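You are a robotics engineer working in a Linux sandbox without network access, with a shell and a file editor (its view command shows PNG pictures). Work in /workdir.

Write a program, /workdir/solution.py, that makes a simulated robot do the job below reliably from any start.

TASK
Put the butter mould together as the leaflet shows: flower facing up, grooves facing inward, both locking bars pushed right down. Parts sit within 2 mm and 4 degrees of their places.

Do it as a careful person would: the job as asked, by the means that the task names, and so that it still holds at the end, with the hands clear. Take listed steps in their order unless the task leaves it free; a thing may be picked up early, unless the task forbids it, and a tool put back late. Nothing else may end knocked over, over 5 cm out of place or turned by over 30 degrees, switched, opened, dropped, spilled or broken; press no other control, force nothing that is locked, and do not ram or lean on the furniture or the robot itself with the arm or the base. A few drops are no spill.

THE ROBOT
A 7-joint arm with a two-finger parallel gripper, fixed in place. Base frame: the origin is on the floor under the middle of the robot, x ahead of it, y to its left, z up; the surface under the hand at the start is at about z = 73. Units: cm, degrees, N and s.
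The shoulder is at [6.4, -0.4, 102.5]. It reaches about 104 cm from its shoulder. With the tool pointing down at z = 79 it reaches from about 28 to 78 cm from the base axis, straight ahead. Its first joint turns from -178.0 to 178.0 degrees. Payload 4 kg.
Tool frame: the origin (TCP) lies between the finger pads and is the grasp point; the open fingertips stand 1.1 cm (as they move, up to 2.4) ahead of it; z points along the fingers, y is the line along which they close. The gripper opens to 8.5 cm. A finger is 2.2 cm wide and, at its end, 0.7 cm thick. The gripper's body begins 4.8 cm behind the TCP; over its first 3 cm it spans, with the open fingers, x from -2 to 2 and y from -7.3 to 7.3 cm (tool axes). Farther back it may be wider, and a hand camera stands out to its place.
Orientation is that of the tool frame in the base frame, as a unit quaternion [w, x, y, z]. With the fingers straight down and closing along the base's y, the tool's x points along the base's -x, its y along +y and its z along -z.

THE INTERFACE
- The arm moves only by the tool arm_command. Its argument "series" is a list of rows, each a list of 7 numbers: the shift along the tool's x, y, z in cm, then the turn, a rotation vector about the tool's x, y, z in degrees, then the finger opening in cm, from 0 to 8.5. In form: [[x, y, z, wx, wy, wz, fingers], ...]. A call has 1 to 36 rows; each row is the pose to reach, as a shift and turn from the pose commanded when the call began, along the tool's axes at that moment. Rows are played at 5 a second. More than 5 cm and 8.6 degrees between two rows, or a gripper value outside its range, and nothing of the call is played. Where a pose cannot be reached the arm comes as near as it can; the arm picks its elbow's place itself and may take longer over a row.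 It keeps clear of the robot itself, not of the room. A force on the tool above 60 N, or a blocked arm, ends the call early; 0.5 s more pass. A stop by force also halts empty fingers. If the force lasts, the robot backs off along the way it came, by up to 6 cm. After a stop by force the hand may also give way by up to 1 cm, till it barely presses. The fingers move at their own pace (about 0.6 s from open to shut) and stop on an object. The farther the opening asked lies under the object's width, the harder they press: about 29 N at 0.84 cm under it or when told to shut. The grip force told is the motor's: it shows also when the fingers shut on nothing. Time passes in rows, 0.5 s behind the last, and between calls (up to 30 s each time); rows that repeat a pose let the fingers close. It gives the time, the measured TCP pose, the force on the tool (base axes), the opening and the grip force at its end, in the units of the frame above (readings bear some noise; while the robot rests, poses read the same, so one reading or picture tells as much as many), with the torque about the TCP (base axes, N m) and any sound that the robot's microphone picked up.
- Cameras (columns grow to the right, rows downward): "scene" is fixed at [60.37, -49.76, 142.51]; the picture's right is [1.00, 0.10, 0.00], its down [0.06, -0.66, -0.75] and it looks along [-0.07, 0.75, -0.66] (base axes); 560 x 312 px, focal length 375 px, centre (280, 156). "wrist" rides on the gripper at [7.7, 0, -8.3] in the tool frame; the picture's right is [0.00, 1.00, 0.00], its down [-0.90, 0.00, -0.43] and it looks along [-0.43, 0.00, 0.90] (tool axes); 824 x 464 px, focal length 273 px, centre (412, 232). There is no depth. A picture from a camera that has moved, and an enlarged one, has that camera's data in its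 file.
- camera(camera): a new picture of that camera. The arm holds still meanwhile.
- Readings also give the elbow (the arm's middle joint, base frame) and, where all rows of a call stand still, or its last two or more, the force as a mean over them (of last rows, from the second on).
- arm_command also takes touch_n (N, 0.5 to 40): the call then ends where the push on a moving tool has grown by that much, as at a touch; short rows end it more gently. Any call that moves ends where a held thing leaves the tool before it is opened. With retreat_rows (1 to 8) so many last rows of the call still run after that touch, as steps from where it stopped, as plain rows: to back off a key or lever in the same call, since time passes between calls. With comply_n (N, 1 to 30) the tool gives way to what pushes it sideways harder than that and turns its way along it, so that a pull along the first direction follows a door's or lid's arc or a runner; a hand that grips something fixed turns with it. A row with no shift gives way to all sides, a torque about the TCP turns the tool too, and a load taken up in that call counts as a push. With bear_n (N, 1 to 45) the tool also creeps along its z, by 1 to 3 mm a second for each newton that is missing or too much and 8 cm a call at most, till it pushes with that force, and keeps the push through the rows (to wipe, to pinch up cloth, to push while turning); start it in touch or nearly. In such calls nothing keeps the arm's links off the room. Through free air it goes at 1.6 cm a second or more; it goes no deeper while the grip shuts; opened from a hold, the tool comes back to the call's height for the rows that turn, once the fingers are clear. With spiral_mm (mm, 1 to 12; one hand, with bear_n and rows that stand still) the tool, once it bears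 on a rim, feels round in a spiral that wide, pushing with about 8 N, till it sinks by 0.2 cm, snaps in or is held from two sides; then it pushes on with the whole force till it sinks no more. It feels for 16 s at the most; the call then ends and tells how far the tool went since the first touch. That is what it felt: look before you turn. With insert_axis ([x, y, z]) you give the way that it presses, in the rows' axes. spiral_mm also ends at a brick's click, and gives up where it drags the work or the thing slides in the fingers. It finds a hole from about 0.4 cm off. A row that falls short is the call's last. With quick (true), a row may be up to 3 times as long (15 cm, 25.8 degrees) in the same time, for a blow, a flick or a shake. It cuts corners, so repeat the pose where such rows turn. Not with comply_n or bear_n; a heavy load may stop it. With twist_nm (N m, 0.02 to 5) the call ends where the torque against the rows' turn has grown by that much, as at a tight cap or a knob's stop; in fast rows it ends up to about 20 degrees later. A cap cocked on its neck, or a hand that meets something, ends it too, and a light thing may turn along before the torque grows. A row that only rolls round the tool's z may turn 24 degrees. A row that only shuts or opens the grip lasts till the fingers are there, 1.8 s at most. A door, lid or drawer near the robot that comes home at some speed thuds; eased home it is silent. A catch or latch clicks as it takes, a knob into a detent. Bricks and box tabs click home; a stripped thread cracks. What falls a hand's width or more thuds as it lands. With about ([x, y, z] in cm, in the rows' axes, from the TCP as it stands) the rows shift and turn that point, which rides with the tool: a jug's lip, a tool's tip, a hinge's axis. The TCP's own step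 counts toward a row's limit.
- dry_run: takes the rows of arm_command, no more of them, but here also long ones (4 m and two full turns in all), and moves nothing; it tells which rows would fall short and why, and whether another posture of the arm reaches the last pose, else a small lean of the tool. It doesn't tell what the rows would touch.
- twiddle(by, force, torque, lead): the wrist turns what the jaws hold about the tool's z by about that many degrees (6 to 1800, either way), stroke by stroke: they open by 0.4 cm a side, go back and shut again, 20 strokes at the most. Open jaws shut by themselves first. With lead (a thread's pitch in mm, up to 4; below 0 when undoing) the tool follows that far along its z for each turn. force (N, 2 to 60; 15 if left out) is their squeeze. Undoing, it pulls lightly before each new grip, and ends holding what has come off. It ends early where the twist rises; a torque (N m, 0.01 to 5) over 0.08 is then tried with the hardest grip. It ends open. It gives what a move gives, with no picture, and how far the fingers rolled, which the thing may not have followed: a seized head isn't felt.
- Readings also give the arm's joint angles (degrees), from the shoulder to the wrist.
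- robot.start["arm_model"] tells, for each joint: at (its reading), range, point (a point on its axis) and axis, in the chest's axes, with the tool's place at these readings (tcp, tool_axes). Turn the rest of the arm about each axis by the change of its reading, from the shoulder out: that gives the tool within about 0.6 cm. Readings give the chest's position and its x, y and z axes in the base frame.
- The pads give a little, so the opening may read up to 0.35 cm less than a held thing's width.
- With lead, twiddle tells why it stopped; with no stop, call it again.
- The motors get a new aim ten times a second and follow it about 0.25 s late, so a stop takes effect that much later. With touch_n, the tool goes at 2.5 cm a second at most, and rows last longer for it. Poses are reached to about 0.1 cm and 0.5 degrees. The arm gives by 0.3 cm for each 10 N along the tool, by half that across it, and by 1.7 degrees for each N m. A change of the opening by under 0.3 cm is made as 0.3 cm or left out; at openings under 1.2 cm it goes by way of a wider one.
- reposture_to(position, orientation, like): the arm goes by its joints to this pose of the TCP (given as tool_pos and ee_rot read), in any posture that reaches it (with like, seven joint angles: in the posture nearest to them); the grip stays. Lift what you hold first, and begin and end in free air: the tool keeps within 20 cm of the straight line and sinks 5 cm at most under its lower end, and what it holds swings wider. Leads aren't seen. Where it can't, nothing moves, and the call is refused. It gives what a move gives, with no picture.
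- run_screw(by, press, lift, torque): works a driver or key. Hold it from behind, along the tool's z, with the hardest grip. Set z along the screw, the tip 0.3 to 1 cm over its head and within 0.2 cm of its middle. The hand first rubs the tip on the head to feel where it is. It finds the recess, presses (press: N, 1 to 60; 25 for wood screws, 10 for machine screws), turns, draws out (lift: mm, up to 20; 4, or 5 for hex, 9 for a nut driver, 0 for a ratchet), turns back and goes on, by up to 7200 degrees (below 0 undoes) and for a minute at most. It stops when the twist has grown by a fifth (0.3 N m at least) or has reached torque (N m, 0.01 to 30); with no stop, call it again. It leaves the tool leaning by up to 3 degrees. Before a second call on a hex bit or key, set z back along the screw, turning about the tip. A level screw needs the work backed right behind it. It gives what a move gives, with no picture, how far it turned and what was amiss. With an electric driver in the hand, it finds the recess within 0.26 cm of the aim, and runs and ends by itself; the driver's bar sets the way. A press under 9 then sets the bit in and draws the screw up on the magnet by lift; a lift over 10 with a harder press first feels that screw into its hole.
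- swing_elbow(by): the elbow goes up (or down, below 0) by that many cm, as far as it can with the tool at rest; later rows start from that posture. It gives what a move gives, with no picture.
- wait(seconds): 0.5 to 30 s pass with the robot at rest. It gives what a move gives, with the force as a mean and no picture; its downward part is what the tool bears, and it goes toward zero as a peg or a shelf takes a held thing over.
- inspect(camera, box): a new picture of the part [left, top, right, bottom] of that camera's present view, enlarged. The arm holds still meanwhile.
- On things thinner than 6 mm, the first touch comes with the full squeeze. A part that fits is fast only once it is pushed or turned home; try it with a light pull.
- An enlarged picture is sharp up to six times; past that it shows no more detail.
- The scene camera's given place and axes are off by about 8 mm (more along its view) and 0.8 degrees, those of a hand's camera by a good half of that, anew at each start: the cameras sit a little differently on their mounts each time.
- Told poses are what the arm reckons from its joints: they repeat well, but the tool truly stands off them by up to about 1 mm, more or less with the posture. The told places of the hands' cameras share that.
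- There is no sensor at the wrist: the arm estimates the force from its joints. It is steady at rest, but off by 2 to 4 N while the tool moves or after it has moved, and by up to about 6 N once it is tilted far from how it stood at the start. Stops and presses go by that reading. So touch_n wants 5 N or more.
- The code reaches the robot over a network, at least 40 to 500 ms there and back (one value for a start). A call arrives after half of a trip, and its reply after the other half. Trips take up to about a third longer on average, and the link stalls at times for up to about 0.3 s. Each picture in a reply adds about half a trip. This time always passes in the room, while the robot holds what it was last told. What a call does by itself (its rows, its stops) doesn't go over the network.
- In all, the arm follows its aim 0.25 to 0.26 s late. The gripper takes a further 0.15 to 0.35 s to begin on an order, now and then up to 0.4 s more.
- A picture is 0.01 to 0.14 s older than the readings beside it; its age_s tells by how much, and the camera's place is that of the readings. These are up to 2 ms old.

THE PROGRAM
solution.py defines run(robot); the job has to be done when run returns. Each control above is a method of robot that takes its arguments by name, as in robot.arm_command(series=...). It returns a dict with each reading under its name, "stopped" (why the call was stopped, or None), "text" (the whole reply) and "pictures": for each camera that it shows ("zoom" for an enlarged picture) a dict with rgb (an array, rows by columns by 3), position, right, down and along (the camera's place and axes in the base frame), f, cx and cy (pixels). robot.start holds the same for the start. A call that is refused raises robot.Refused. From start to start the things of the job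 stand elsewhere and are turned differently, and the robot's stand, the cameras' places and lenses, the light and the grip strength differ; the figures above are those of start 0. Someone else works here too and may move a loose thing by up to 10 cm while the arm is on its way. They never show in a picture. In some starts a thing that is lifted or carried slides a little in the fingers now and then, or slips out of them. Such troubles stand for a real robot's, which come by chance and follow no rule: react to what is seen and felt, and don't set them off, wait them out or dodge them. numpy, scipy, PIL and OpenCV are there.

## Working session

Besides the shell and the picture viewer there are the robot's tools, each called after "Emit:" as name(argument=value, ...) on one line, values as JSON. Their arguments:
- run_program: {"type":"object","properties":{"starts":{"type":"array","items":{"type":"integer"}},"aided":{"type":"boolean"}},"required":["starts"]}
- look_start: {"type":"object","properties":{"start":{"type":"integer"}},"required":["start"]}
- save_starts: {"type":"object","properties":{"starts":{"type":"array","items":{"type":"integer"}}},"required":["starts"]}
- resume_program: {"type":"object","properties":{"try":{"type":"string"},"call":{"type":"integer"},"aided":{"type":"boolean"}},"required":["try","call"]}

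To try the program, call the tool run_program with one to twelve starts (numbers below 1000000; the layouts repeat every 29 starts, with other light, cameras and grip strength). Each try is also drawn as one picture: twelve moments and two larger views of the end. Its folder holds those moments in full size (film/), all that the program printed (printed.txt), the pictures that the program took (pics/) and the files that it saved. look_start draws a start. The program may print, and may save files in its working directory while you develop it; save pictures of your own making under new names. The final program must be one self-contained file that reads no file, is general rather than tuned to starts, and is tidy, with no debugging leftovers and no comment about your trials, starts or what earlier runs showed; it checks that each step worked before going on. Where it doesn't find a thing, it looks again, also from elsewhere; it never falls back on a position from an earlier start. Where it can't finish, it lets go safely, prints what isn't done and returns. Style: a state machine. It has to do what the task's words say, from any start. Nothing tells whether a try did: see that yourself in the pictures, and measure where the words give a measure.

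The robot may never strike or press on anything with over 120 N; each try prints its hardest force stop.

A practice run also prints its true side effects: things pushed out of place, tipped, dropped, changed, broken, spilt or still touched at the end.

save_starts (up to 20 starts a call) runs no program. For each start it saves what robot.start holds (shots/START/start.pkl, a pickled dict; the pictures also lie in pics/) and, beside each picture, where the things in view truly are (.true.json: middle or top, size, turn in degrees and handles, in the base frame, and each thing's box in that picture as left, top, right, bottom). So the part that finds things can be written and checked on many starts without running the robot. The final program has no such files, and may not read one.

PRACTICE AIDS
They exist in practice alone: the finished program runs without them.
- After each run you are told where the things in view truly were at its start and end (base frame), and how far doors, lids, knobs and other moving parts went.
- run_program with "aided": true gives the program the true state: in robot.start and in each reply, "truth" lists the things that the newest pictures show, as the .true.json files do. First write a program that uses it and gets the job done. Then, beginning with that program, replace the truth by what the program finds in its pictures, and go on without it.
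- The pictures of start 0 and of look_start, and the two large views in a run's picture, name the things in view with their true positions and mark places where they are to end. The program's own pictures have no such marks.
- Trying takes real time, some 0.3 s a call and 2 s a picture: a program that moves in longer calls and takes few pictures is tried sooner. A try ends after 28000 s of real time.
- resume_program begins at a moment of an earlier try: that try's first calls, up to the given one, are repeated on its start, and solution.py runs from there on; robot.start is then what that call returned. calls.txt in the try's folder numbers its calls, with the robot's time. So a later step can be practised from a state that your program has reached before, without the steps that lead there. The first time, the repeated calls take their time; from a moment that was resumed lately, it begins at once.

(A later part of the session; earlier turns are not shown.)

```bash
cd /workdir; cat src/2_vision.py
```

```text
# ----------------------------------------------------------------------------
# Vision: the shapes' edges are fitted to the pictures
# ----------------------------------------------------------------------------


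def camera_pose(picture):
    result = pose(picture["position"])
    axes = np.c_[picture["right"], picture["down"], picture["along"]]
    result[:3, :3] = Rotation.from_matrix(axes).as_matrix()
    return result


class Camera:
    """One camera: its told place on what carries it, the error of that place, and its colour cast."""

    def __init__(self, name, picture, carrier=np.eye(4)):
        self.name, self.picture = name, picture
        self.mount, self.error = inverse(carrier) @ camera_pose(picture), np.eye(4)
        self.cast = np.array([-0.09, -0.01])

    def window(self, points, carrier):
        """The part of the picture that shows these points; without points, all of it."""
        size = np.array(self.picture["rgb"].shape[1::-1])
        if points is None:
            return [0, 0, *size.tolist()]
        local = apply(inverse(carrier @ self.mount @ self.error), points)
        pixels = local[:, :2] / np.maximum(local[:, 2:], 1) * self.picture["f"]
        pixels += [self.picture["cx"], self.picture["cy"]]
        low = np.clip(pixels.min(0) - size / 80, 0, size - size / 6)
        high = np.clip(pixels.max(0) + size / 80, low + size / 6, size)
        return [int(v) for v in (*low, *high)]


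class View:
    """One picture. Its drift is the small error of the camera's pose at that moment."""

    def __init__(self, picture, camera):
        self.camera, self.told, self.drift = camera, camera_pose(picture), np.eye(4)
        self.f, self.middle = picture["f"], np.array([picture["cx"], picture["cy"]]) - 0.5
        self.image = cv2.GaussianBlur(np.log(picture["rgb"].astype(np.float32) + 20), (0, 0), 0.8)
        self.size = np.array(self.image.shape[1::-1])
        self.clear = np.ones(self.image.shape[:2], np.float32)
        self.table_level = None

    @property
    def pose(self):
        return self.told @ self.camera.error @ self.drift

    @property
    def tool(self):
        """The tool's true pose when the hand camera took this view."""
        return self.pose @ inverse(self.camera.mount @ self.camera.error)

    def mask(self, pieces):
        """Leaves out what these convex pieces of the robot cover; each is given by points."""
        mask = np.zeros(self.image.shape[:2], np.uint8)
        for points in pieces:
            pixels, depth = self.project(points)
            if (depth > 0.5).sum() > 2:
                cv2.fillConvexPoly(mask, cv2.convexHull(pixels[depth > 0.5].astype(np.int32)), 1)
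        self.clear = 1 - cv2.dilate(mask, np.ones((5, 5), np.uint8)).astype(np.float32)

    def mask_fingers(self, gap):
        boxes = [*finger_boxes(gap), HAND_BOXES[0] + [[0, 0, 0], [0.6, 0, 0]]]
        self.mask(apply(self.tool, box_skin(b + [[-0.12], [0.12]], 2.0)) for b in boxes)

    def project(self, points):
        local = apply(inverse(self.pose), points)
        return local[..., :2] / np.maximum(local[..., 2:], 0.1) * self.f + self.middle, local[..., 2]

    @staticmethod
    def read(image, pixels, method=cv2.INTER_LINEAR):
        """The image's values at these pixels; zero outside it."""
        if pixels.size == 0:
            return np.zeros(pixels.shape[:-1] + image.shape[2:])
        where = np.clip(pixels, -9, 9999).astype(np.float32).reshape(len(pixels), -1, 2)
        return cv2.remap(image, where, None, method).reshape(pixels.shape[:-1] + image.shape[2:])

    def in_frame(self, pixels, depth):
        inside = ((pixels > 5) & (pixels < self.size - 6)).all(-1) & (depth > 2)
        return inside & (self.read(self.clear, pixels) > 0.99)

    def shows(self, points, bodies):
        """Which points are in the picture and behind neither a finger nor a body."""
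        seen = self.in_frame(*self.project(points))
        eye = self.pose[:3, 3]
        for body in bodies:
            seen[seen] = ~body.hides(points[seen], eye)
        return seen

    def tone(self, colours, name):
        """How far these colours are those of light wood, dark wood or any wood: 0 to 1."""
        red = colours[..., 0] - colours[..., 1] - self.camera.cast[0]
        yellow = colours[..., 1] - colours[..., 2] - self.camera.cast[1]
        wood = ramp(red + yellow, 0.18, 0.34)
        if name == "wood" or self.table_level is None:
            return wood
        light = ramp(colours[..., 1] - self.table_level + 3 * (yellow - red), -0.45, -0.05)
        return wood * (light if name == "light" else 1 - light)


def edge_field(image, blur):
    """Edge strength (0 to 1) as a vector at twice the edge's angle, so that both polarities agree."""
    dx = cv2.Sobel(image, cv2.CV_32F, 1, 0, scale=1 / 8)
    dy = cv2.Sobel(image, cv2.CV_32F, 0, 1, scale=1 / 8)
    field = np.dstack([(dx * dx - dy * dy).sum(2), 2 * (dx * dy).sum(2)])
    field = cv2.GaussianBlur(field, (0, 0), 0.7)
    strength = norm(field)[..., None] + 1e-12
    return cv2.GaussianBlur(field / strength ** 0.5 / (strength ** 0.5 + 0.05), (0, 0), blur)


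def doubled(normals):
    return np.stack([normals[..., 0] ** 2 - normals[..., 1] ** 2, 2 * normals[..., 0] * normals[..., 1]], -1)


def rounded_edges(body, eye):
    """Where the body's bevelled edges appear from the eye, in the body's frame."""
    shape = body.shape
    facing = np.einsum("nij,nj->ni", shape.normals, apply(inverse(body.pose), eye) - shape.points)
    share = np.where((facing > 0).all(1, keepdims=True), 1.0, abs(facing[:, ::-1]) + 1e-9)
    share /= norm(share)[:, None]
    return shape.points + shape.bevel * np.einsum("ni,nij->nj", share - 1, shape.normals)


def screen_normals(view, points, tangents):
    """Pixels, depths, unit normals and pixels per cm of edge points."""
    pixels, depth = view.project(points)
    along = (view.project(points + 0.01 * tangents)[0] - pixels) / 0.01
    scale = norm(along) + 1e-9
    return pixels, depth, along[..., ::-1] * [1, -1] / scale[..., None], scale


def find_edges(view, pixels, normals, radius):
    """Offset (pixels) and strength of the likeliest edge along each normal, within about the radius."""
    offsets = np.arange(-1, 1.001, 1 / 32)[None] * np.maximum(2 * radius + 1.5, 8)[:, None]
    spacing = offsets[:, 1] - offsets[:, 0]
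    line = pixels[:, None] + offsets[..., None] * normals[:, None]
    along = (normals[:, ::-1] * [1, -1])[:, None]
    profile = sum(view.read(view.image, line + k * along, cv2.INTER_CUBIC) for k in (-2, 0, 2)) / 3
    slope = norm(np.gradient(profile, axis=1)) / spacing[:, None]
    peaks = (slope >= np.roll(slope, 1, 1)) & (slope > np.roll(slope, -1, 1)) & (slope > 0.012)
    peaks &= (abs(offsets) < 2 * radius[:, None]) & (view.read(view.clear, line) > 0.99)
    merit = peaks * slope ** 0.7 * np.exp(-0.5 * (offsets / radius[:, None]) ** 2)
    rows, best = np.arange(len(pixels)), 1 + merit[:, 1:-1].argmax(1)
    before, peak, after = (slope[rows, best + k] for k in (-1, 0, 1))
    fraction = np.clip(0.5 * (before - after) / (before - 2 * peak + after - 1e-9), -1, 1)
    return offsets[rows, best] + fraction * spacing, peak * (merit[rows, best] > 0)


def match_edges(view, bodies, others, radius):
    """For each body, its edge points that stand alone in the view, and where the picture has them."""
    eye, parts = view.pose[:3, 3], []
    for i, body in enumerate(bodies):
        shape = body.shape
        seen = view.shows(apply(body.pose, shape.points), list(bodies) + list(others))
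        local = rounded_edges(body, eye)[seen]
        pixels, depth, normals, scale = screen_normals(
            view, apply(body.pose, local), shape.tangents[seen] @ body.pose[:3, :3].T)
        parts.append((np.full(len(local), i), shape.labels[seen] + 10000 * i, local,
                      pixels, depth, normals, scale * shape.step))
    owner, label, local, pixels, depth, normals, spacing = map(np.concatenate, zip(*parts))
    if len(pixels) < 8:
        return []
    near = cKDTree(pixels).query(pixels, 7)[1]
    apart = pixels[near] - pixels[:, None]
    crowded = ((label[near] != label[:, None]) & (abs((normals[near] * normals[:, None]).sum(-1)) > 0.9)
               & (abs((apart * normals[:, None]).sum(-1)) < 2.2) & (norm(apart) < spacing[:, None] + 2))
    usable = ~crowded.any(1) & (spacing > 0.8)
    offset, strength = find_edges(view, pixels, normals, np.clip(radius * view.f / depth, 1.0, 24))
    matches = []
    for i, body in enumerate(bodies):
        own = usable & (owner == i)
        if own.any():
            matches.append((body, local[own], pixels[own] + offset[own, None] * normals[own],
                            normals[own], offset[own], strength[own], view.f / depth[own]))
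    return matches


def fit(views, free, fixed=(), others=(), radii=(0.3, 0.2, 0.12, 0.08), drift=None, calibrate=False):
    """Adjusts poses until the model's edges lie on those in the views.

    free maps bodies to the expected size of their six pose errors. Fixed bodies are matched but stay
    where they are; others only hide things. With drift (six sizes again) each view's pose is adjusted
    too, and with calibrate the hand camera's mounting error.
    """
    unknowns = [(body, "pose", body.pose, spread) for body, spread in free.items()]
    if drift is not None:
        unknowns += [(view, "drift", np.eye(4), drift) for view in views]
    if calibrate:
        unknowns.append((views[0].camera, "error", np.eye(4), [0.5] * 3 + [0.6] * 3))
    slots = {u[0]: slice(6 * i, 6 * i + 6) for i, u in enumerate(unknowns)}
    stiffness = 1 / np.concatenate([u[3] for u in unknowns]) ** 2
    for radius in radii:
        blocks = []
        for view in views:
            to_camera = inverse(view.pose)
            for body, local, _, normals, offset, strength, scale in match_edges(
                    view, list(free) + list(fixed), others, radius):
                placed = to_camera @ body.pose
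                point = apply(placed, local)
                pull = np.c_[normals, -(normals * point[:, :2]).sum(1) / point[:, 2]] * scale[:, None]
                rows = np.zeros((len(local), len(stiffness)))
                if body in slots:
                    own = pull @ placed[:3, :3]
                    rows[:, slots[body]] = np.c_[own, np.radians(np.cross(local, own))]
                for thing in (view, view.camera):
                    if thing in slots:
                        rows[:, slots[thing]] = -np.c_[pull, np.radians(np.cross(point, pull))]
                weight = strength / (strength + 0.04) / (0.6 + (0.03 * scale) ** 2)
                blocks.append((rows, offset, weight, np.maximum(0.4 * radius * scale, 0.5)))
        if not blocks:
            return
        rows, offset, weight, tolerance = map(np.concatenate, zip(*blocks))
        strayed = np.concatenate([between(prior, getattr(thing, name)) for thing, name, prior, _ in unknowns])
        step = np.zeros(len(stiffness))
        for slack in (3, 2, 1.4, 1, 1):
            robust = weight / (1 + ((rows @ step - offset) / (slack * tolerance)) ** 2)
            step = np.linalg.solve(rows.T @ (rows * robust[:, None]) + np.diag(stiffness),
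                                   rows.T @ (robust * offset) - stiffness * strayed)
        for thing, name, _, _ in unknowns:
            setattr(thing, name, getattr(thing, name) @ pose(*step[slots[thing]].reshape(2, 3)))


def support(views, body, others=()):
    """How well the views bear the body out, 0 to 1: its edges must be there, and its colour."""
    edges, tones = [], []
    for view in views:
        for _, _, _, _, offset, strength, scale in match_edges(view, [body], others, 0.1):
            edges.append(ramp(strength, 0.012, 0.04) * ramp(abs(offset) - 0.03 * scale, 1.2, 0.5))
        points = apply(body.pose, body.shape.face_points)
        seen = view.shows(points, [body] + list(others))
        colours = view.read(view.image, view.project(points[seen])[0])
        upward = body.shape.face_normals[seen] @ body.pose[2, :3] > 0.7
        tones.append(np.where(upward, view.tone(colours, body.shape.tone), view.tone(colours, "wood")))
    if sum(map(len, edges)) < 20 or sum(map(len, tones)) < 4:
        return 0.0
    colour = 1 if body.shape.tone == "any" else ramp(np.concatenate(tones).mean(), 0.3, 0.75)
    return float(np.concatenate(edges).mean() * colour)


def search_level(views, shape, stance, floor, centre, reach, count, others=()):
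    """Likeliest poses of a shape that rests in this stance on a level floor, by the outline of its top."""
    cell, radius = 0.25, norm(shape.size) / 2
    upright = pose((0, 0, -apply(stance, corners(shape.bounds))[:, 2].min())) @ stance
    upright = pose(-apply(upright, shape.centre) * [1, 1, 0]) @ upright
    outline, faces = apply(upright, shape.points), apply(upright, shape.face_points)
    top = faces[:, 2].max()
    on_top = outline[:, 2] > top - 0.01
    outline, faces = outline[on_top], faces[faces[:, 2] > top - 0.01]
    tangents = shape.tangents[on_top] @ upright[:3, :3].T

    half = int(radius / cell) + 2
    line = np.arange(-int(reach / cell) - half, int(reach / cell) + half + 1) * cell
    plane = np.dstack([*np.meshgrid(centre[0] + line, centre[1] + line), np.full([len(line)] * 2, floor + top)])
    total, count_seen = np.zeros(plane.shape, np.float32), np.zeros(plane.shape[:2], np.float32)
    for view in views:
        pixels, depth = view.project(plane)
        seen = view.in_frame(pixels, depth)
        for body in others:
            seen[seen] = ~body.hides(plane[seen], view.pose[:3, 3])
        seen = cv2.erode(seen.astype(np.float32), np.ones((3, 3)))
        shrink = view.f * cell / max(np.median(depth), 10)
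        flat = view.read(cv2.GaussianBlur(view.image, (0, 0), max(0.3 * shrink, 0.1)), pixels)
        total += seen[..., None] * np.dstack([edge_field(flat, 0.7), view.tone(flat, shape.tone) - 0.5])
        count_seen += seen
    evidence = total / (count_seen[..., None] + 0.3)

    best = np.full([len(line) - 2 * half] * 2, -9.0, np.float32)
    best_yaw = np.zeros_like(best)
    for yaw in np.arange(0, 180, min(5, 20 / radius)):
        turn = pose(turn=(0, 0, yaw))
        template = np.zeros((2 * half + 1, 2 * half + 1, 3), np.float32)
        x, y = np.rint(apply(turn, outline)[:, :2] / cell + half).astype(int).T
        np.add.at(template[..., :2], (y, x), -doubled(apply(turn, tangents)) / len(outline))
        x, y = np.rint(apply(turn, faces)[:, :2] / cell + half).astype(int).T
        np.add.at(template[..., 2], (y, x), 0.5 / len(faces))
        score = cv2.matchTemplate(evidence, template, cv2.TM_CCORR)
        best_yaw[score > best] = yaw
        best = np.maximum(best, score)
    peaks = np.argwhere(best == cv2.dilate(best, np.ones((7, 7))))
    peaks = peaks[np.argsort(-best[tuple(peaks.T)])[:count]]
    return [pose((*plane[y + half, x + half, :2], floor), (0, 0, best_yaw[y, x])) @ upright for y, x in peaks]


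def search_poses(views, shape, poses, others=(), blur=0.15):
    """The one of these similar poses at which the shape's edges fit the views best."""
    poses, scores = np.array(poses), 0
    typical = Body(shape, poses[len(poses) // 2])
    for view in views:
        seen = view.shows(apply(typical.pose, shape.points), [typical] + list(others))
        if not seen.any():
            continue
        depth = np.median(view.project(apply(typical.pose, shape.points[seen]))[1])
        field = edge_field(view.image, float(np.clip(blur * view.f / depth, 1, 8))) * view.clear[..., None]
        points = np.einsum("pij,nj->pni", poses[:, :3, :3], shape.points[seen]) + poses[:, None, :3, 3]
        tangents = np.einsum("pij,nj->pni", poses[:, :3, :3], shape.tangents[seen])
        pixels, _, normals, _ = screen_normals(view, points, tangents)
        scores = scores + (view.read(field, pixels) * doubled(normals)).sum((1, 2))
    return poses[np.argmax(scores)] if np.ndim(scores) else typical.pose
```

```bash
cd /workdir; cat src/3_arm.py
```

```text
# ----------------------------------------------------------------------------
# The arm: reach, paths and pictures
# ----------------------------------------------------------------------------

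DOWN = pose(turn=(180, 0, 0))
OPEN = 8.5
ROLL_LIMIT = 195


class Trouble(Exception):
    """A step could not be done as planned."""


class Dropped(Trouble):
    """The held part has left the fingers."""


def turn_onto(a, b):
    """The shortest rotation vector that takes direction a to direction b."""
    axis = np.cross(a, b)
    return axis / (norm(axis) + 1e-12) * np.degrees(np.arctan2(norm(axis), np.dot(a, b)))


def tool_pose(position, azimuth, lean=(0, 0, 0)):
    """Fingers down with the camera toward the azimuth, then leant by a level rotation vector."""
    return pose(position, lean) @ pose(turn=(0, 0, azimuth)) @ DOWN


def lean_and_azimuth(tool):
    lean = turn_onto([0, 0, -1], tool[:3, 2])
    return lean, bearing((pose(turn=-lean) @ tool)[:3, 0])


class Arm:
    """Moves the tool, keeps the newest readings and takes pictures."""

    def __init__(self, robot):
        self.robot, self.opening, self.holding = robot, OPEN, False
        self._note(robot.start)
        self.aim = self.tool
        model = robot.start["arm_model"]
        joints = np.array(model["point"]) + robot.start["chest position"]
        self.shoulder = np.r_[joints[0, :2], joints[1, 2]]
        self.upper_arm, self.forearm = norm(joints[3] - joints[1]), norm(joints[5] - joints[3])
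        self.hand_length = norm(np.array(model["tcp"]) - model["point"][5])
        self.camera = Camera("wrist", robot.start["pictures"]["wrist"], self.tool)
        self.scene = Camera("scene", robot.start["pictures"]["scene"])

    def _note(self, reply):
        w, x, y, z = reply["ee_rot"]
        self.tool = pose(reply["tool_pos"], Rotation.from_quat([x, y, z, w]).as_rotvec(degrees=True))
        self.force, self.gap = np.array(reply["contact_force"]), reply["finger_gap"]
        self.last_joint, self.told_elbow = reply["joint angles"][6], np.array(reply["elbow"])

    # Reach

    def wrist(self, tool):
        return tool[:3, 3] - self.hand_length * tool[:3, 2]

    def elbow(self, tool):
        """Where the elbow is when it is up."""
        line = self.wrist(tool) - self.shoulder
        length = norm(line)
        along = (length ** 2 + self.upper_arm ** 2 - self.forearm ** 2) / (2 * length)
        up = np.cross(np.cross(line, [0, 0, 1]), line)
        height = np.sqrt(max(self.upper_arm ** 2 - along ** 2, 0))
        return self.shoulder + along * line / length + height * up / norm(up)

    def links(self, tool):
        """Points along the middle of the upper arm and the forearm."""
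        elbow = self.elbow(tool)
        return np.r_[np.linspace(self.shoulder, elbow, 12), np.linspace(elbow, self.wrist(tool), 10)]

    def reaches(self, tool, spare=0.0):
        line = self.wrist(tool) - self.shoulder
        bend = norm(turn_onto(self.wrist(tool) - self.elbow(tool), tool[:3, 2]))
        return (norm(line) < self.upper_arm + self.forearm - 0.7 - spare
                and norm(line[:2]) > 23 + 3 * spare and bend < 114 - spare)

    def nearby(self, point):
        """Level shifts toward and away from the shoulder, the shortest first."""
        inward = (self.shoulder - point) * [1, 1, 0]
        return [side * distance * inward / norm(inward) for distance in np.arange(0, 30, 0.5) for side in SIDES]

    def in_reach(self, tool):
        """The pose, moved level as far as needed to reach it."""
        moved = (pose(shift) @ tool for shift in self.nearby(self.wrist(tool)))
        return next((p for p in moved if self.reaches(p, 0.3)), tool)

    def outward(self, point):
        return bearing(point - self.shoulder)

    def roll(self, tool):
        """About the last joint's angle at this pose: 0 with the camera on the side away from the robot."""
        return wrap(lean_and_azimuth(tool)[1] - self.outward(self.wrist(tool)))

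    # Paths

    def trace(self, waypoints, stride=2.5):
        """Closely spaced poses from the aim through the waypoints, turning as the last joint allows."""
        poses, roll = [], self.last_joint + wrap(self.roll(self.tool) - self.last_joint)
        for a, b in zip([self.aim, *waypoints], waypoints):
            (lean_a, azimuth_a), (lean_b, azimuth_b) = lean_and_azimuth(a), lean_and_azimuth(b)
            new_roll = roll + wrap(self.roll(b) - roll)
            if abs(new_roll) > max(ROLL_LIMIT, abs(roll) + 12):
                new_roll -= 360 * np.sign(new_roll)
            turn = new_roll - roll + wrap(self.outward(self.wrist(b)) - self.outward(self.wrist(a)))
            turn += wrap(azimuth_b - azimuth_a - turn)
            shift, lean = b[:3, 3] - a[:3, 3], lean_b - lean_a
            count = int(np.ceil(max(norm(shift) / stride, (abs(turn) + norm(lean)) / 7.5, 0.1)))
            poses += [tool_pose(a[:3, 3] + t * shift, azimuth_a + t * turn, lean_a + t * lean)
                      for t in np.arange(1, count + 1) / count]
            roll = new_roll
        return poses

    def play(self, poses, opening=None, **options):
        """Runs through the poses. Returns why the arm stopped early, or None."""
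        self.opening = self.opening if opening is None else float(np.clip(opening, 0, OPEN))
        poses = list(poses)
        while poses:
            rows = [between(self.aim, p) for p in poses[:36]]
            count = next((i for i, row in enumerate(rows) if norm(row[3:]) > 170), len(rows))
            series = [[*map(float, row), self.opening] for row in rows[:count]]
            reply = self.robot.arm_command(series=series, **options)
            self._note(reply)
            stopped = self._follow(poses[:count], reply["stopped"], in_touch=bool(options))
            if self.holding and self.gap < self.opening + 0.3:
                self.holding = False
                raise Dropped("it slipped out of the fingers")
            if stopped:
                return stopped
            poses = poses[count:]
        return None

    def _follow(self, poses, stopped, in_touch):
        """Keeps the aim at the pose that the robot takes as commanded, from which the next rows count."""
        miss = between(poses[-1], self.tool)
        if stopped and "row's line" in stopped:
            path = [np.linspace(a, b, 20) for a, b in zip([self.aim, *poses], poses)]
            self.aim = min(np.concatenate(path), key=lambda p: norm(p[:3, 3] - self.tool[:3, 3]))
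            self.aim = pose(*as_vector(self.aim).reshape(2, 3))
        elif stopped or norm(miss[:3]) > 2 or norm(miss[3:]) > 4:
            self.aim, stopped = self.tool, stopped or "fell short"
        else:
            share = 0 if in_touch else 1 if norm(miss[:3]) > 0.12 else 0.4
            self.aim = poses[-1] @ pose(*(share * miss).reshape(2, 3))
        return stopped

    def move(self, *waypoints, stride=2.5, **options):
        poses = self.trace(waypoints, stride)
        return self.play(poses + poses[-1:] * 2, **options)

    def set_fingers(self, opening):
        self.play([self.aim] * 6, opening)

    def true_up(self, target):
        """Gives the tool the target's turn. Small turns come out rough, so it goes by way of a larger one."""
        for _ in range(5):
            if norm(between(target, self.tool)[3:]) < 0.26:
                break
            self.play([target @ pose(turn=(0.6, 0.6, 0.6))] * 2 + [target] * 3)

    def unturned(self, target, point):
        """The pose that puts this point of the tool frame where the target has it, without any turn."""
        result = self.aim.copy()
        result[:3, 3] = apply(target, point) - self.tool[:3, :3] @ point
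        return result

    # Pictures

    def vantage(self, target, eye, roll):
        """A pose within reach, with the camera near the eye, that has the target well clear of the fingers."""
        sight = np.array([-np.sin(np.radians(14)), 0, np.cos(np.radians(14))])
        for shift in self.nearby(eye):
            azimuth = self.outward(eye) + roll
            lean = turn_onto(apply(tool_pose((0, 0, 0), azimuth), sight), target - eye - shift)
            tool = tool_pose(eye + shift, azimuth, lean) @ pose(-self.camera.mount[:3, 3])
            if self.reaches(tool, 1.5):
                return tool
        raise Trouble("no place to look from is within reach")

    def _view(self, camera, points, carrier):
        reply = self.robot.inspect(camera=camera.name, box=camera.window(points, carrier))
        return View(reply["pictures"]["zoom"], camera)

    def snap(self, points=None):
        """A view of the hand camera; with points, enlarged so that they fill it."""
        view = self._view(self.camera, points, self.tool)
        view.mask_fingers(self.gap)
        return view

    def snap_scene(self, points=None):
        """The same for the fixed camera."""
        view = self._view(self.scene, points, np.eye(4))
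        ball = 6.5 * np.array([p / norm(p) for p in box_skin(box(2, 2, -1, 1), 1.0)])
        joints = [self.shoulder, self.told_elbow, self.wrist(self.tool)]
        view.mask([apply(self.tool, corners(b)) for b in (*finger_boxes(self.gap), *HAND_BOXES)]
                  + [np.r_[a + ball, b + ball] for a, b in zip(joints, joints[1:])])
        return view
```

```bash
cd /workdir; cat src/4_table.py
```

```text
# ----------------------------------------------------------------------------
# What stands on the table
# ----------------------------------------------------------------------------

TABLE_HEIGHT = 73.0
UPRIGHT = np.eye(4)
HALF_TURN = pose(turn=(0, 0, 180))
ORDER = [FLOWER, LONG, LONG, SHORT, SHORT, BAR, BAR]
RESTS = {LONG: LONG_REST, SHORT: SHORT_REST}

# How far above its place a part begins to engage.
ENTRY = {FLOWER: TENON, LONG: SLOT_DEPTH, SHORT: SHORT.size[2], BAR: NOTCH_DEPTH}

# How each shape can stand: its turn and the height of its floor over the table. The usual way is first.
STANCES = {
    FLOWER: [(UPRIGHT, 0)],
    LONG: [(UPRIGHT, REST_FLOOR)],
    SHORT: [(UPRIGHT, REST_FLOOR)],
    BAR: [(UPRIGHT, 0)],
    LONG_REST: [(UPRIGHT, 0)],
    SHORT_REST: [(UPRIGHT, 0)],
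}


def resting_spread(body, height=0.1, tilt=0.5):
    """Expected pose errors, in the body's axes, of a thing that rests on something level."""
    axes = abs(body.pose[:3, :3].T)
    return np.r_[axes @ [1, 1, height], axes @ [tilt, tilt, 5]]


def overlap(a, b):
    return min(a.distance(b.skin).min(), b.distance(a.skin).min()) < -0.35


class Table:
    """The model of the work place, built from pictures."""

    def __init__(self):
        self.height, self.base, self.leaflet = TABLE_HEIGHT, None, None
        self.rests, self.loose, self.placed = [], [], []

    @property
    def bodies(self):
        return [b for b in (self.base, self.leaflet) if b] + self.rests + self.loose + self.placed

    def without(self, *left_out):
        return [b for b in self.bodies if b not in left_out]

    # The base and the leaflet

    def spot_base(self, view, centre, reach):
        """The base as this view alone shows it, or None."""
        best, best_support = None, 0.85
        for where in search_level([view], BASE, UPRIGHT, self.height, centre, reach, 2):
            body = Body(BASE, where)
            fit([view], {body: [1, 1, 1, 1, 1, 3]}, radii=(0.4, 0.3, 0.2, 0.1))
            value = support([view], body)
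            if value > best_support:
                best, best_support = body, value
        return best

    def spot_leaflet(self, view):
        """The leaflet, which stands along one side of the base and leans away from it, or None."""
        lean, best, best_support = pose(turn=(-LEAFLET_LEAN, 0, 0)), None, 0.82
        for side in (self.base.pose, self.base.pose @ HALF_TURN):
            steps = itertools.product(np.arange(-18, 19, 1.5), range(5, 17), range(-15, 16, 3))
            poses = [side @ pose((x, y, 0), (0, 0, yaw)) @ lean for x, y, yaw in steps]
            foot = search_poses([view], LEAFLET, poses, [self.base], blur=0.7) @ inverse(lean)
            steps = itertools.product(np.arange(-1.5, 1.6, 0.5), np.arange(-1.5, 1.6, 0.5), range(-3, 4))
            poses = [foot @ pose((x, y, 0), (0, 0, yaw)) @ lean for x, y, yaw in steps]
            body = Body(LEAFLET, search_poses([view], LEAFLET, poses, [self.base], blur=0.3))
            fit([view], {body: [1, 1, 0.3, 1, 0.5, 2]}, others=[self.base], radii=(0.5, 0.3, 0.2))
            value = support([view], body, [self.base])
            if value > best_support:
                best, best_support = body, value
        return best

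    def calibrate(self, views):
        """Finds the base's exact pose and the hand camera's mounting error. Returns whether they fit."""
        guess, used = self.base.pose, []
        guess = pose((*guess[:2, 3], self.height), (0, 0, bearing(guess[:3, 0])))
        for view in views:
            seen = self.spot_base(view, guess[:3, 3], 4)
            if seen:
                if seen.pose[:3, 0] @ guess[:3, 0] < 0:
                    seen.pose = seen.pose @ HALF_TURN
                view.drift = view.drift @ inverse(view.pose) @ guess @ inverse(seen.pose) @ view.pose
                used.append(view)
        if len(used) < 4:
            return False
        base = Body(BASE, guess)
        fit(used, {base: [3, 3, 1, 0.1, 0.1, 4]}, radii=(0.2, 0.15, 0.12, 0.1, 0.08),
            drift=[0.015] * 3 + [0.02] * 3, calibrate=True)
        self.leaflet.pose = base.pose @ inverse(self.base.pose) @ self.leaflet.pose
        self.base, self.height = base, base.pose[2, 3]
        return max(norm(view.drift[:3, 3]) for view in used) < 0.25 and support(used, base) > 0.8

    # Loose things

    def meter(self, view):
        """Takes the bare table's brightness and colour in this view as the reference for tones."""
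        line = np.arange(-36, 36, 0.7)
        points = apply(self.base.pose, np.array(list(itertools.product(line, line[20:-20], [0]))))
        colours = view.read(view.image, view.project(points[view.shows(points, self.bodies)])[0])
        colours = colours[view.tone(colours, "wood") < 0.05]
        if len(colours) > 30:
            view.table_level = np.median(colours[:, 1])
        if len(colours) > 1000:
            view.camera.cast = np.median(-np.diff(colours), axis=0)
        return view

    def find(self, shape, views, centre, reach, count, stances, needed=0.6):
        """Up to so many things of this shape that are not in the model yet, best first."""
        known, options = self.bodies, []
        solid = [b for b in known if RESTS.get(b.shape) is not shape and RESTS.get(shape) is not b.shape]
        for stance, floor in stances:
            for where in search_level(views, shape, stance, self.height + floor, centre, reach, count + 3,
                                      [self.leaflet]):
                middle = apply(where, shape.centre)
                reverse = pose(middle) @ HALF_TURN @ pose(-middle) @ where
                for variant in [where] if shape is not LONG and stance is UPRIGHT else [where, reverse]:
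                    body = Body(shape, variant)
                    if not any(overlap(body, b) for b in solid):
                        fit(views, {body: resting_spread(body)}, others=known, radii=(0.25, 0.15, 0.1))
                        options.append((support(views, body, known), body))
        found = []
        for value, body in sorted(options, key=lambda option: -option[0]):
            if value > needed and len(found) < count and not any(overlap(body, b) for b in found):
                found.append(body)
        return found

    def lacking(self, shape):
        return ORDER.count(shape) - sum(b.shape is shape for b in self.loose + self.placed)

    def take_stock(self, views):
        """Finds the rests and the loose parts afresh."""
        self.rests, self.loose = [], []
        for shape in (LONG, SHORT, LONG_REST, SHORT_REST, FLOWER, BAR):
            count, found = (self.lacking(shape), self.loose) if shape in ORDER else (1, self.rests)
            if count:
                found += self.find(shape, views, self.base.centre, 42, count, STANCES[shape][:1])

    # The mould

    def places(self, shape):
        """Where parts of this shape belong, as the mould stands now."""
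        base = self.base.pose
        if shape is FLOWER:
            return [base @ pose((0, 0, BASE_TOP - TENON))]
        if shape is LONG:
            return [side @ pose((0, -SLOT_Y, BASE_TOP - SLOT_DEPTH)) for side in (base, base @ HALF_TURN)]
        boards = [inverse(base) @ b.pose for b in self.placed if b.shape is LONG]
        boards.sort(key=lambda board: board[1, 3])
        x = GROOVE_X if shape is SHORT else NOTCH_X
        height = BASE_TOP if shape is SHORT else BASE_TOP - SLOT_DEPTH + BOARD_HEIGHT - 2 * NOTCH_DEPTH
        places = []
        for side in SIDES:
            a, b = (apply(board, (s * x, 0, BOARD_HEIGHT)) for board, s in zip(boards, (side, -side)))
            places.append(base @ pose((*(a + b)[:2] / 2, height), (0, 0, bearing(b - a))))
        return places

    def place_of(self, part):
        """The place nearest to the part, turned the way that the part is."""
        place = min(self.places(part.shape), key=lambda p: norm(p[:3, 3] - part.pose[:3, 3]))
        backward = part.shape is not LONG and place[:3, 0] @ part.pose[:3, 0] < 0
        return place @ HALF_TURN if backward else place

    def free_places(self, shape):
        """The places of this shape that are still empty, in every way that the part may be turned there."""
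        taken = [b.pose[:3, 3] for b in self.placed if b.shape is shape]
        free = [p for p in self.places(shape) if all(norm(p[:3, 3] - t) > 3 for t in taken)]
        return free if shape is LONG else free + [p @ HALF_TURN for p in free]

    def register(self, views, free=None, others=(), slack=1.0, radii=(0.25, 0.15, 0.1, 0.06, 0.05)):
        """Ties the views to the base, and measures the parts of the mould and the free bodies in them."""
        play = {b: slack * np.array([0.05, 0.03, 0.02, 0.15, 0.05, 0.1]) for b in self.placed}
        others = [self.leaflet, *self.rests, *self.loose, *others]
        fit(views, {**play, **(free or {})}, [self.base], others, radii, drift=[0.1] * 6)
```

```bash
cd /workdir; cat src/5_plan.py; cat src/6_job.py
```

```text
# ----------------------------------------------------------------------------
# Planning: grips and free routes
# ----------------------------------------------------------------------------

# How far the fingertips reach down a part's faces, and how far above its place they let it go.
GRIP_DEPTH = {FLOWER: 1.3, LONG: 3.0, SHORT: 3.0, BAR: 1.5}
LET_GO = {FLOWER: 0, LONG: 0, SHORT: 0, BAR: 0.62}
TRAVEL_HEIGHT = 12.5


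@dataclass
class Move:
    """How one part is to be moved: the tool's pose in the part's frame, the openings and the goal."""
    part: Body
    grip: np.ndarray
    width: float
    opening: float
    goal: np.ndarray

    @property
    def pick(self):
        return self.part.pose @ self.grip


class Planner:
    def __init__(self, arm, table):
        self.arm, self.table = arm, table

    def clearance(self, tool, gap, bodies, load=None):
        """The least distance of the arm, the hand and its load (points in the tool frame) from all else."""
        points = hand_skin(round(gap, 1))
        points = apply(tool, points if load is None else np.r_[points, load])
        least = min(points[:, 2].min() - self.table.height,
                    self.table.leaflet.distance(self.arm.links(tool)).min() - 5.5)
        for body in bodies:
            near = points[norm(points - body.centre) < norm(body.shape.size) / 2 + 4]
            if len(near):
                least = min(least, body.distance(near).min() - (1.0 if body.shape is LEAFLET else 0))
        return least

    def lowest(self, tool, load=None):
        points = hand_skin(0.0)
        return apply(tool, points if load is None else np.r_[points, load])[:, 2].min()

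    def route(self, goal, load=None):
        """Poses to the goal that keep clear of everything: up, across and down."""
        start, bodies, gap = self.arm.aim, self.table.bodies, max(self.arm.gap, self.arm.opening)
        wanted = min(2.0, *(self.clearance(p, gap, bodies, load) - 0.3 for p in (start, goal)))
        aside = self.table.leaflet.pose[:3, 1] * [-1, -1, 0]
        best, best_clearance = None, min(0.2, wanted)
        for rise, detour in [(0, 0), (0, 6), (6, 0), (6, 10), (12, 6), (20, 0), (26, 0)]:
            level, waypoints = self.table.height + TRAVEL_HEIGHT + rise, []
            for end in (start, goal):
                over = self.arm.in_reach(raised(end, max(level - self.lowest(end, load), 0)))
                waypoints.append([over, self.arm.in_reach(pose(detour * aside) @ over)][:2 if detour else 1])
            poses = self.arm.trace(waypoints[0] + waypoints[1][::-1] + [goal], 3.0)
            if all(self.arm.reaches(p, -0.5) for p in poses[1:]):
                clearance = min(self.clearance(p, gap, bodies, load) for p in poses)
                if clearance >= wanted:
                    return poses
                if clearance > best_clearance:
                    best, best_clearance = poses, clearance
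        if best is None:
            raise Trouble("no free route")
        return best

    def room(self, tool, gaps, bodies, lift):
        """The clearance of the hand at work in this pose; none if it is out of reach there or above."""
        if not (self.arm.reaches(tool) and self.arm.reaches(raised(tool, lift))):
            return -np.inf
        return min(self.clearance(raised(tool, h), gap, bodies) for gap in gaps for h in (0, lift))

    def roll_cost(self, tool):
        roll = abs(self.arm.roll(tool))
        return roll / 200 + 3 * ramp(roll, 150, 170)

    def fitting(self, parts, goals):
        """The best way to take one of these upright parts and put it at one of the goals, or None."""
        shape, options = parts[0].shape, []
        width, top = shape.size[1], shape.bounds[1, 2]
        tilts, shifts = (0, 8, -8, 16, -16, 24, -24, 32, -32, 40, -40), (0, 0.7, -0.7, 1.5, -1.5, 2.5, -2.5)
        for tilt, flip, shift, share in itertools.product(tilts, (0, 180), shifts, (1, 0.7)):
            depth = share * GRIP_DEPTH[shape] - (1.1 * abs(np.sin(np.radians(tilt))) if top < 4 else 0) / 2
            grip = (pose((shift, 0, top - depth), (0, tilt, 0)) @ pose(turn=(0, 0, flip)) @ DOWN
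                    @ pose((0, 0, -fingertip(width))))
            cost = abs(tilt) / 8 + abs(shift) + 4 * (1 - share)
            for part, goal in itertools.product(parts, goals):
                if self.arm.reaches(part.pose @ grip) and self.arm.reaches(goal @ grip):
                    rolls = self.roll_cost(part.pose @ grip) + self.roll_cost(goal @ grip)
                    options.append((cost + rolls, part, grip, goal))
        options.sort(key=lambda option: option[0])
        for needed, (_, part, grip, goal) in itertools.product((0.25, 0.05), options):
            others = self.table.without(part)
            if Body(shape, inverse(grip)).distance(hand_skin(width, pads=False)).min() < 0.05:
                continue
            seat = raised(goal, LET_GO[shape]) @ grip
            if self.room(seat, (width, width + 0.8), others, ENTRY[shape] + 2) < min(needed, 0.1):
                continue
            for opening in (width + 2.0, width + 1.2):
                if self.room(part.pose @ grip, (width, opening), others, 3.0) >= needed:
                    return Move(part, grip, width, opening, goal)
        return None


# ----------------------------------------------------------------------------
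# The job, as a state machine
# ----------------------------------------------------------------------------

# Survey stops, in the base's frame: wrist roll, eye, target and whether wide and enlarged pictures are taken.
SURVEY = [(110, (-8, 4), (0, 0), False, True), (15, (-16, 2), (-12, -3), True, False),
          (0, (0, -14), (0, -3), True, True), (0, (0, 8), (0, 0), True, True),
          (-15, (18, 0), (14, -3), True, False), (-110, (8, 4), (0, 0), False, True)]


class State(Enum):
    ORIENT = auto()
    CALIBRATE = auto()
    CHOOSE = auto()
    APPROACH = auto()
    GRASP = auto()
    CARRY = auto()
    ALIGN = auto()
    INSERT = auto()
    RELEASE = auto()
    PRESS = auto()
    CHECK = auto()
    DONE = auto()


class Job:
    """Each state is the method of its name, which returns the next state."""

    def __init__(self, robot):
        self.robot, self.arm, self.table = robot, Arm(robot), Table()
        self.planner = Planner(self.arm, self.table)
        self.move = None

    def run(self):
        state = State.ORIENT
        while state is not State.DONE:
            state = getattr(self, state.name.lower())()

    # Helpers

    @property
    def load(self):
        """Points on the held part, in the tool frame."""
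        return apply(inverse(self.move.grip), self.move.part.shape.skin) if self.arm.holding else None

    def travel(self, goal, opening=None):
        poses = self.planner.route(goal, self.load)
        stopped = self.arm.play(poses + poses[-1:] * 2, opening)
        if stopped:
            raise Trouble(f"the arm stopped on its way: {stopped}")

    def over_part(self):
        """The pose from which the fingers go down around the part."""
        pick = self.move.pick
        return raised(pick, self.move.part.corners[:, 2].max() + 2 - self.planner.lowest(pick))

    def measure_held(self):
        """Sees how the part sits in the fingers. Returns the error of the tool's reading, as a pose."""
        arm, table, move = self.arm, self.table, self.move
        part = move.part
        part.pose = arm.tool @ inverse(move.grip)
        around = np.r_[part.corners, table.base.corners]
        views = [arm.snap(around), arm.snap_scene(around)]
        self.views = views
        table.register(views, others=[part], radii=(0.25, 0.15, 0.1))
        tool = views[0].tool
        pads = pose((0, 0, fingertip(move.width) - 1.2))
        slides = itertools.product(np.arange(-1.2, 1.21, 0.15), np.arange(-0.6, 2.2, 0.15), np.arange(-12, 12.1, 1.5))
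        poses = [tool @ pads @ pose((x, 0, z), (0, pitch, 0)) @ inverse(move.grip @ pads) for x, z, pitch in slides]
        poses.insert(len(poses) // 2, tool @ inverse(move.grip))
        part.pose = search_poses(views, part.shape, poses, table.bodies, blur=0.08)
        table.register(views, {part: [0.3, 0.08, 0.3, 0.3, 3, 0.4]}, radii=(0.15, 0.1, 0.07, 0.05, 0.05))
        move.grip = inverse(part.pose) @ views[0].tool
        return arm.tool @ inverse(views[0].tool)

    # States

    def orient(self):
        view = View(self.arm.scene.picture, self.arm.scene)
        eye, sight = view.pose[:3, 3], view.pose[:3, 2]
        base = self.table.base = self.table.spot_base(view, eye + sight * (TABLE_HEIGHT - eye[2]) / sight[2], 45)
        if base.pose[:3, 1] @ (base.centre - self.arm.shoulder) < 0:
            base.pose = base.pose @ HALF_TURN
        self.table.leaflet = self.table.spot_leaflet(view)
        return State.CALIBRATE

    def calibrate(self):
        base, wide, enlarged = self.table.base.pose, [], []
        for roll, eye, target, take_wide, take_enlarged in SURVEY[::1 if self.arm.last_joint > 0 else -1]:
            self.travel(self.arm.vantage(apply(base, (*target, 2)), apply(base, (*eye, 42)), roll))
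            if take_wide:
                wide.append(self.arm.snap())
            if take_enlarged:
                enlarged.append(self.arm.snap(apply(base, corners(BASE.bounds * [1.15, 1.3, 1]))))
        if not self.table.calibrate(wide + enlarged):
            raise Trouble("the pictures of the base do not agree")
        self.table.take_stock([self.table.meter(view) for view in wide])
        overview = View(self.arm.scene.picture, self.arm.scene)
        seen = self.table.spot_base(overview, self.table.base.centre, 5)
        seen.pose = seen.pose if seen.pose[:3, 0] @ base[:3, 0] > 0 else seen.pose @ HALF_TURN
        self.arm.scene.error = inverse(overview.told) @ self.table.base.pose @ inverse(seen.pose) @ overview.told
        fit([overview], {}, self.table.without(self.table.leaflet), [self.table.leaflet],
            radii=(0.4, 0.3, 0.2, 0.2), calibrate=True)
        return State.CHOOSE

    def choose(self):
        if len(self.table.placed) == len(ORDER):
            return State.DONE
        shape = ORDER[len(self.table.placed)]
        parts = [b for b in self.table.loose if b.shape is shape]
        self.move = self.planner.fitting(parts, self.table.free_places(shape))
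        return State.APPROACH

    def approach(self):
        table, part = self.table, self.move.part
        self.travel(self.arm.in_reach(self.over_part()), self.move.opening)
        view = table.meter(self.arm.snap())
        table.loose.remove(part)
        found = table.find(part.shape, [view], part.centre, 2, 1, STANCES[part.shape][:1], 0.5)
        seen = found[0]
        if part.shape is not LONG and seen.pose[:3, 0] @ part.pose[:3, 0] < 0:
            seen.pose = seen.pose @ HALF_TURN
        part.pose = self.arm.tool @ inverse(view.tool) @ seen.pose
        table.loose.append(part)
        return State.GRASP

    def grasp(self):
        arm, move = self.arm, self.move
        arm.move(raised(move.pick, 3), move.pick, stride=1.0, touch_n=10)
        arm.set_fingers(move.width - 1.2)
        arm.holding = True
        move.grip = inverse(move.part.pose) @ arm.tool
        self.table.loose.remove(move.part)
        arm.move(raised(arm.aim, 3), stride=0.6)
        return State.CARRY

    def carry(self):
        move = self.move
        self.travel(self.arm.in_reach(raised(move.goal, ENTRY[move.part.shape] + 3.2) @ move.grip))
        self.misses = 0
        return State.ALIGN

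    def align(self):
        arm, move = self.arm, self.move
        for _ in range(4):
            misreading = self.measure_held()
            move.goal = self.table.place_of(move.part)
            self.seat = misreading @ move.goal @ move.grip
            hover = raised(self.seat, ENTRY[move.part.shape] + 0.6)
            step = between(arm.tool, hover)
            if norm(step[:3]) < 0.4 and norm(step[3:]) < 1.2:
                break
            arm.move(raised(hover, max(arm.tool[2, 3] - hover[2, 3], 0)), hover, stride=0.6)
        arm.true_up(hover)
        return State.INSERT

    def insert(self):
        arm, move = self.arm, self.move
        shape = move.part.shape
        seat = arm.unturned(self.seat, inverse(move.grip)[:3, 3])
        arm.move(raised(seat, ENTRY[shape] + 0.3), raised(seat, LET_GO[shape] - 0.1), stride=0.25, touch_n=6)
        height = arm.tool[2, 3] - seat[2, 3]
        if LET_GO[shape] + 0.2 < height < ENTRY[shape] - 0.3:
            arm.move(raised(seat, LET_GO[shape] - 0.1), stride=0.25, touch_n=12)
            height = arm.tool[2, 3] - seat[2, 3]
        if height < LET_GO[shape] + 0.2:
            return State.RELEASE
        self.misses += 1
        if self.misses > 4:
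            raise Trouble("it does not go in")
        arm.move(raised(seat, ENTRY[shape] + 0.7), stride=0.5)
        return State.ALIGN

    def release(self):
        arm, move = self.arm, self.move
        move.part.pose = move.goal @ move.grip @ inverse(self.seat) @ arm.tool @ inverse(move.grip)
        arm.holding = False
        arm.set_fingers(move.width + 0.8)
        self.table.placed.append(move.part)
        arm.move(raised(arm.aim, GRIP_DEPTH[move.part.shape] + 3), stride=0.8)
        return State.PRESS if move.part.shape is BAR else State.CHECK

    def press(self):
        arm, part = self.arm, self.move.part
        place = self.table.place_of(part)
        home = place @ pose((0, 0, part.shape.bounds[1, 2])) @ inverse(place) @ pose(place[:3, 3])
        home[:3, :3] = arm.aim[:3, :3]
        home = home @ pose((0, 0, -fingertip(0)))
        arm.play([arm.aim] * 5, 0)
        arm.move(raised(home, 1.5), raised(home, -1), stride=0.25, touch_n=20)
        arm.move(raised(home, 4), stride=0.8)
        part.pose = place
        return State.CHECK

    def check(self):
        self.views = [self.arm.snap(self.table.base.corners), self.arm.snap_scene(np.concatenate([b.corners for b in self.table.placed + [self.table.base]]))]
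        self.table.register(self.views, slack=4)
        return State.CHOOSE


def run(robot):
    Job(robot).run()
```

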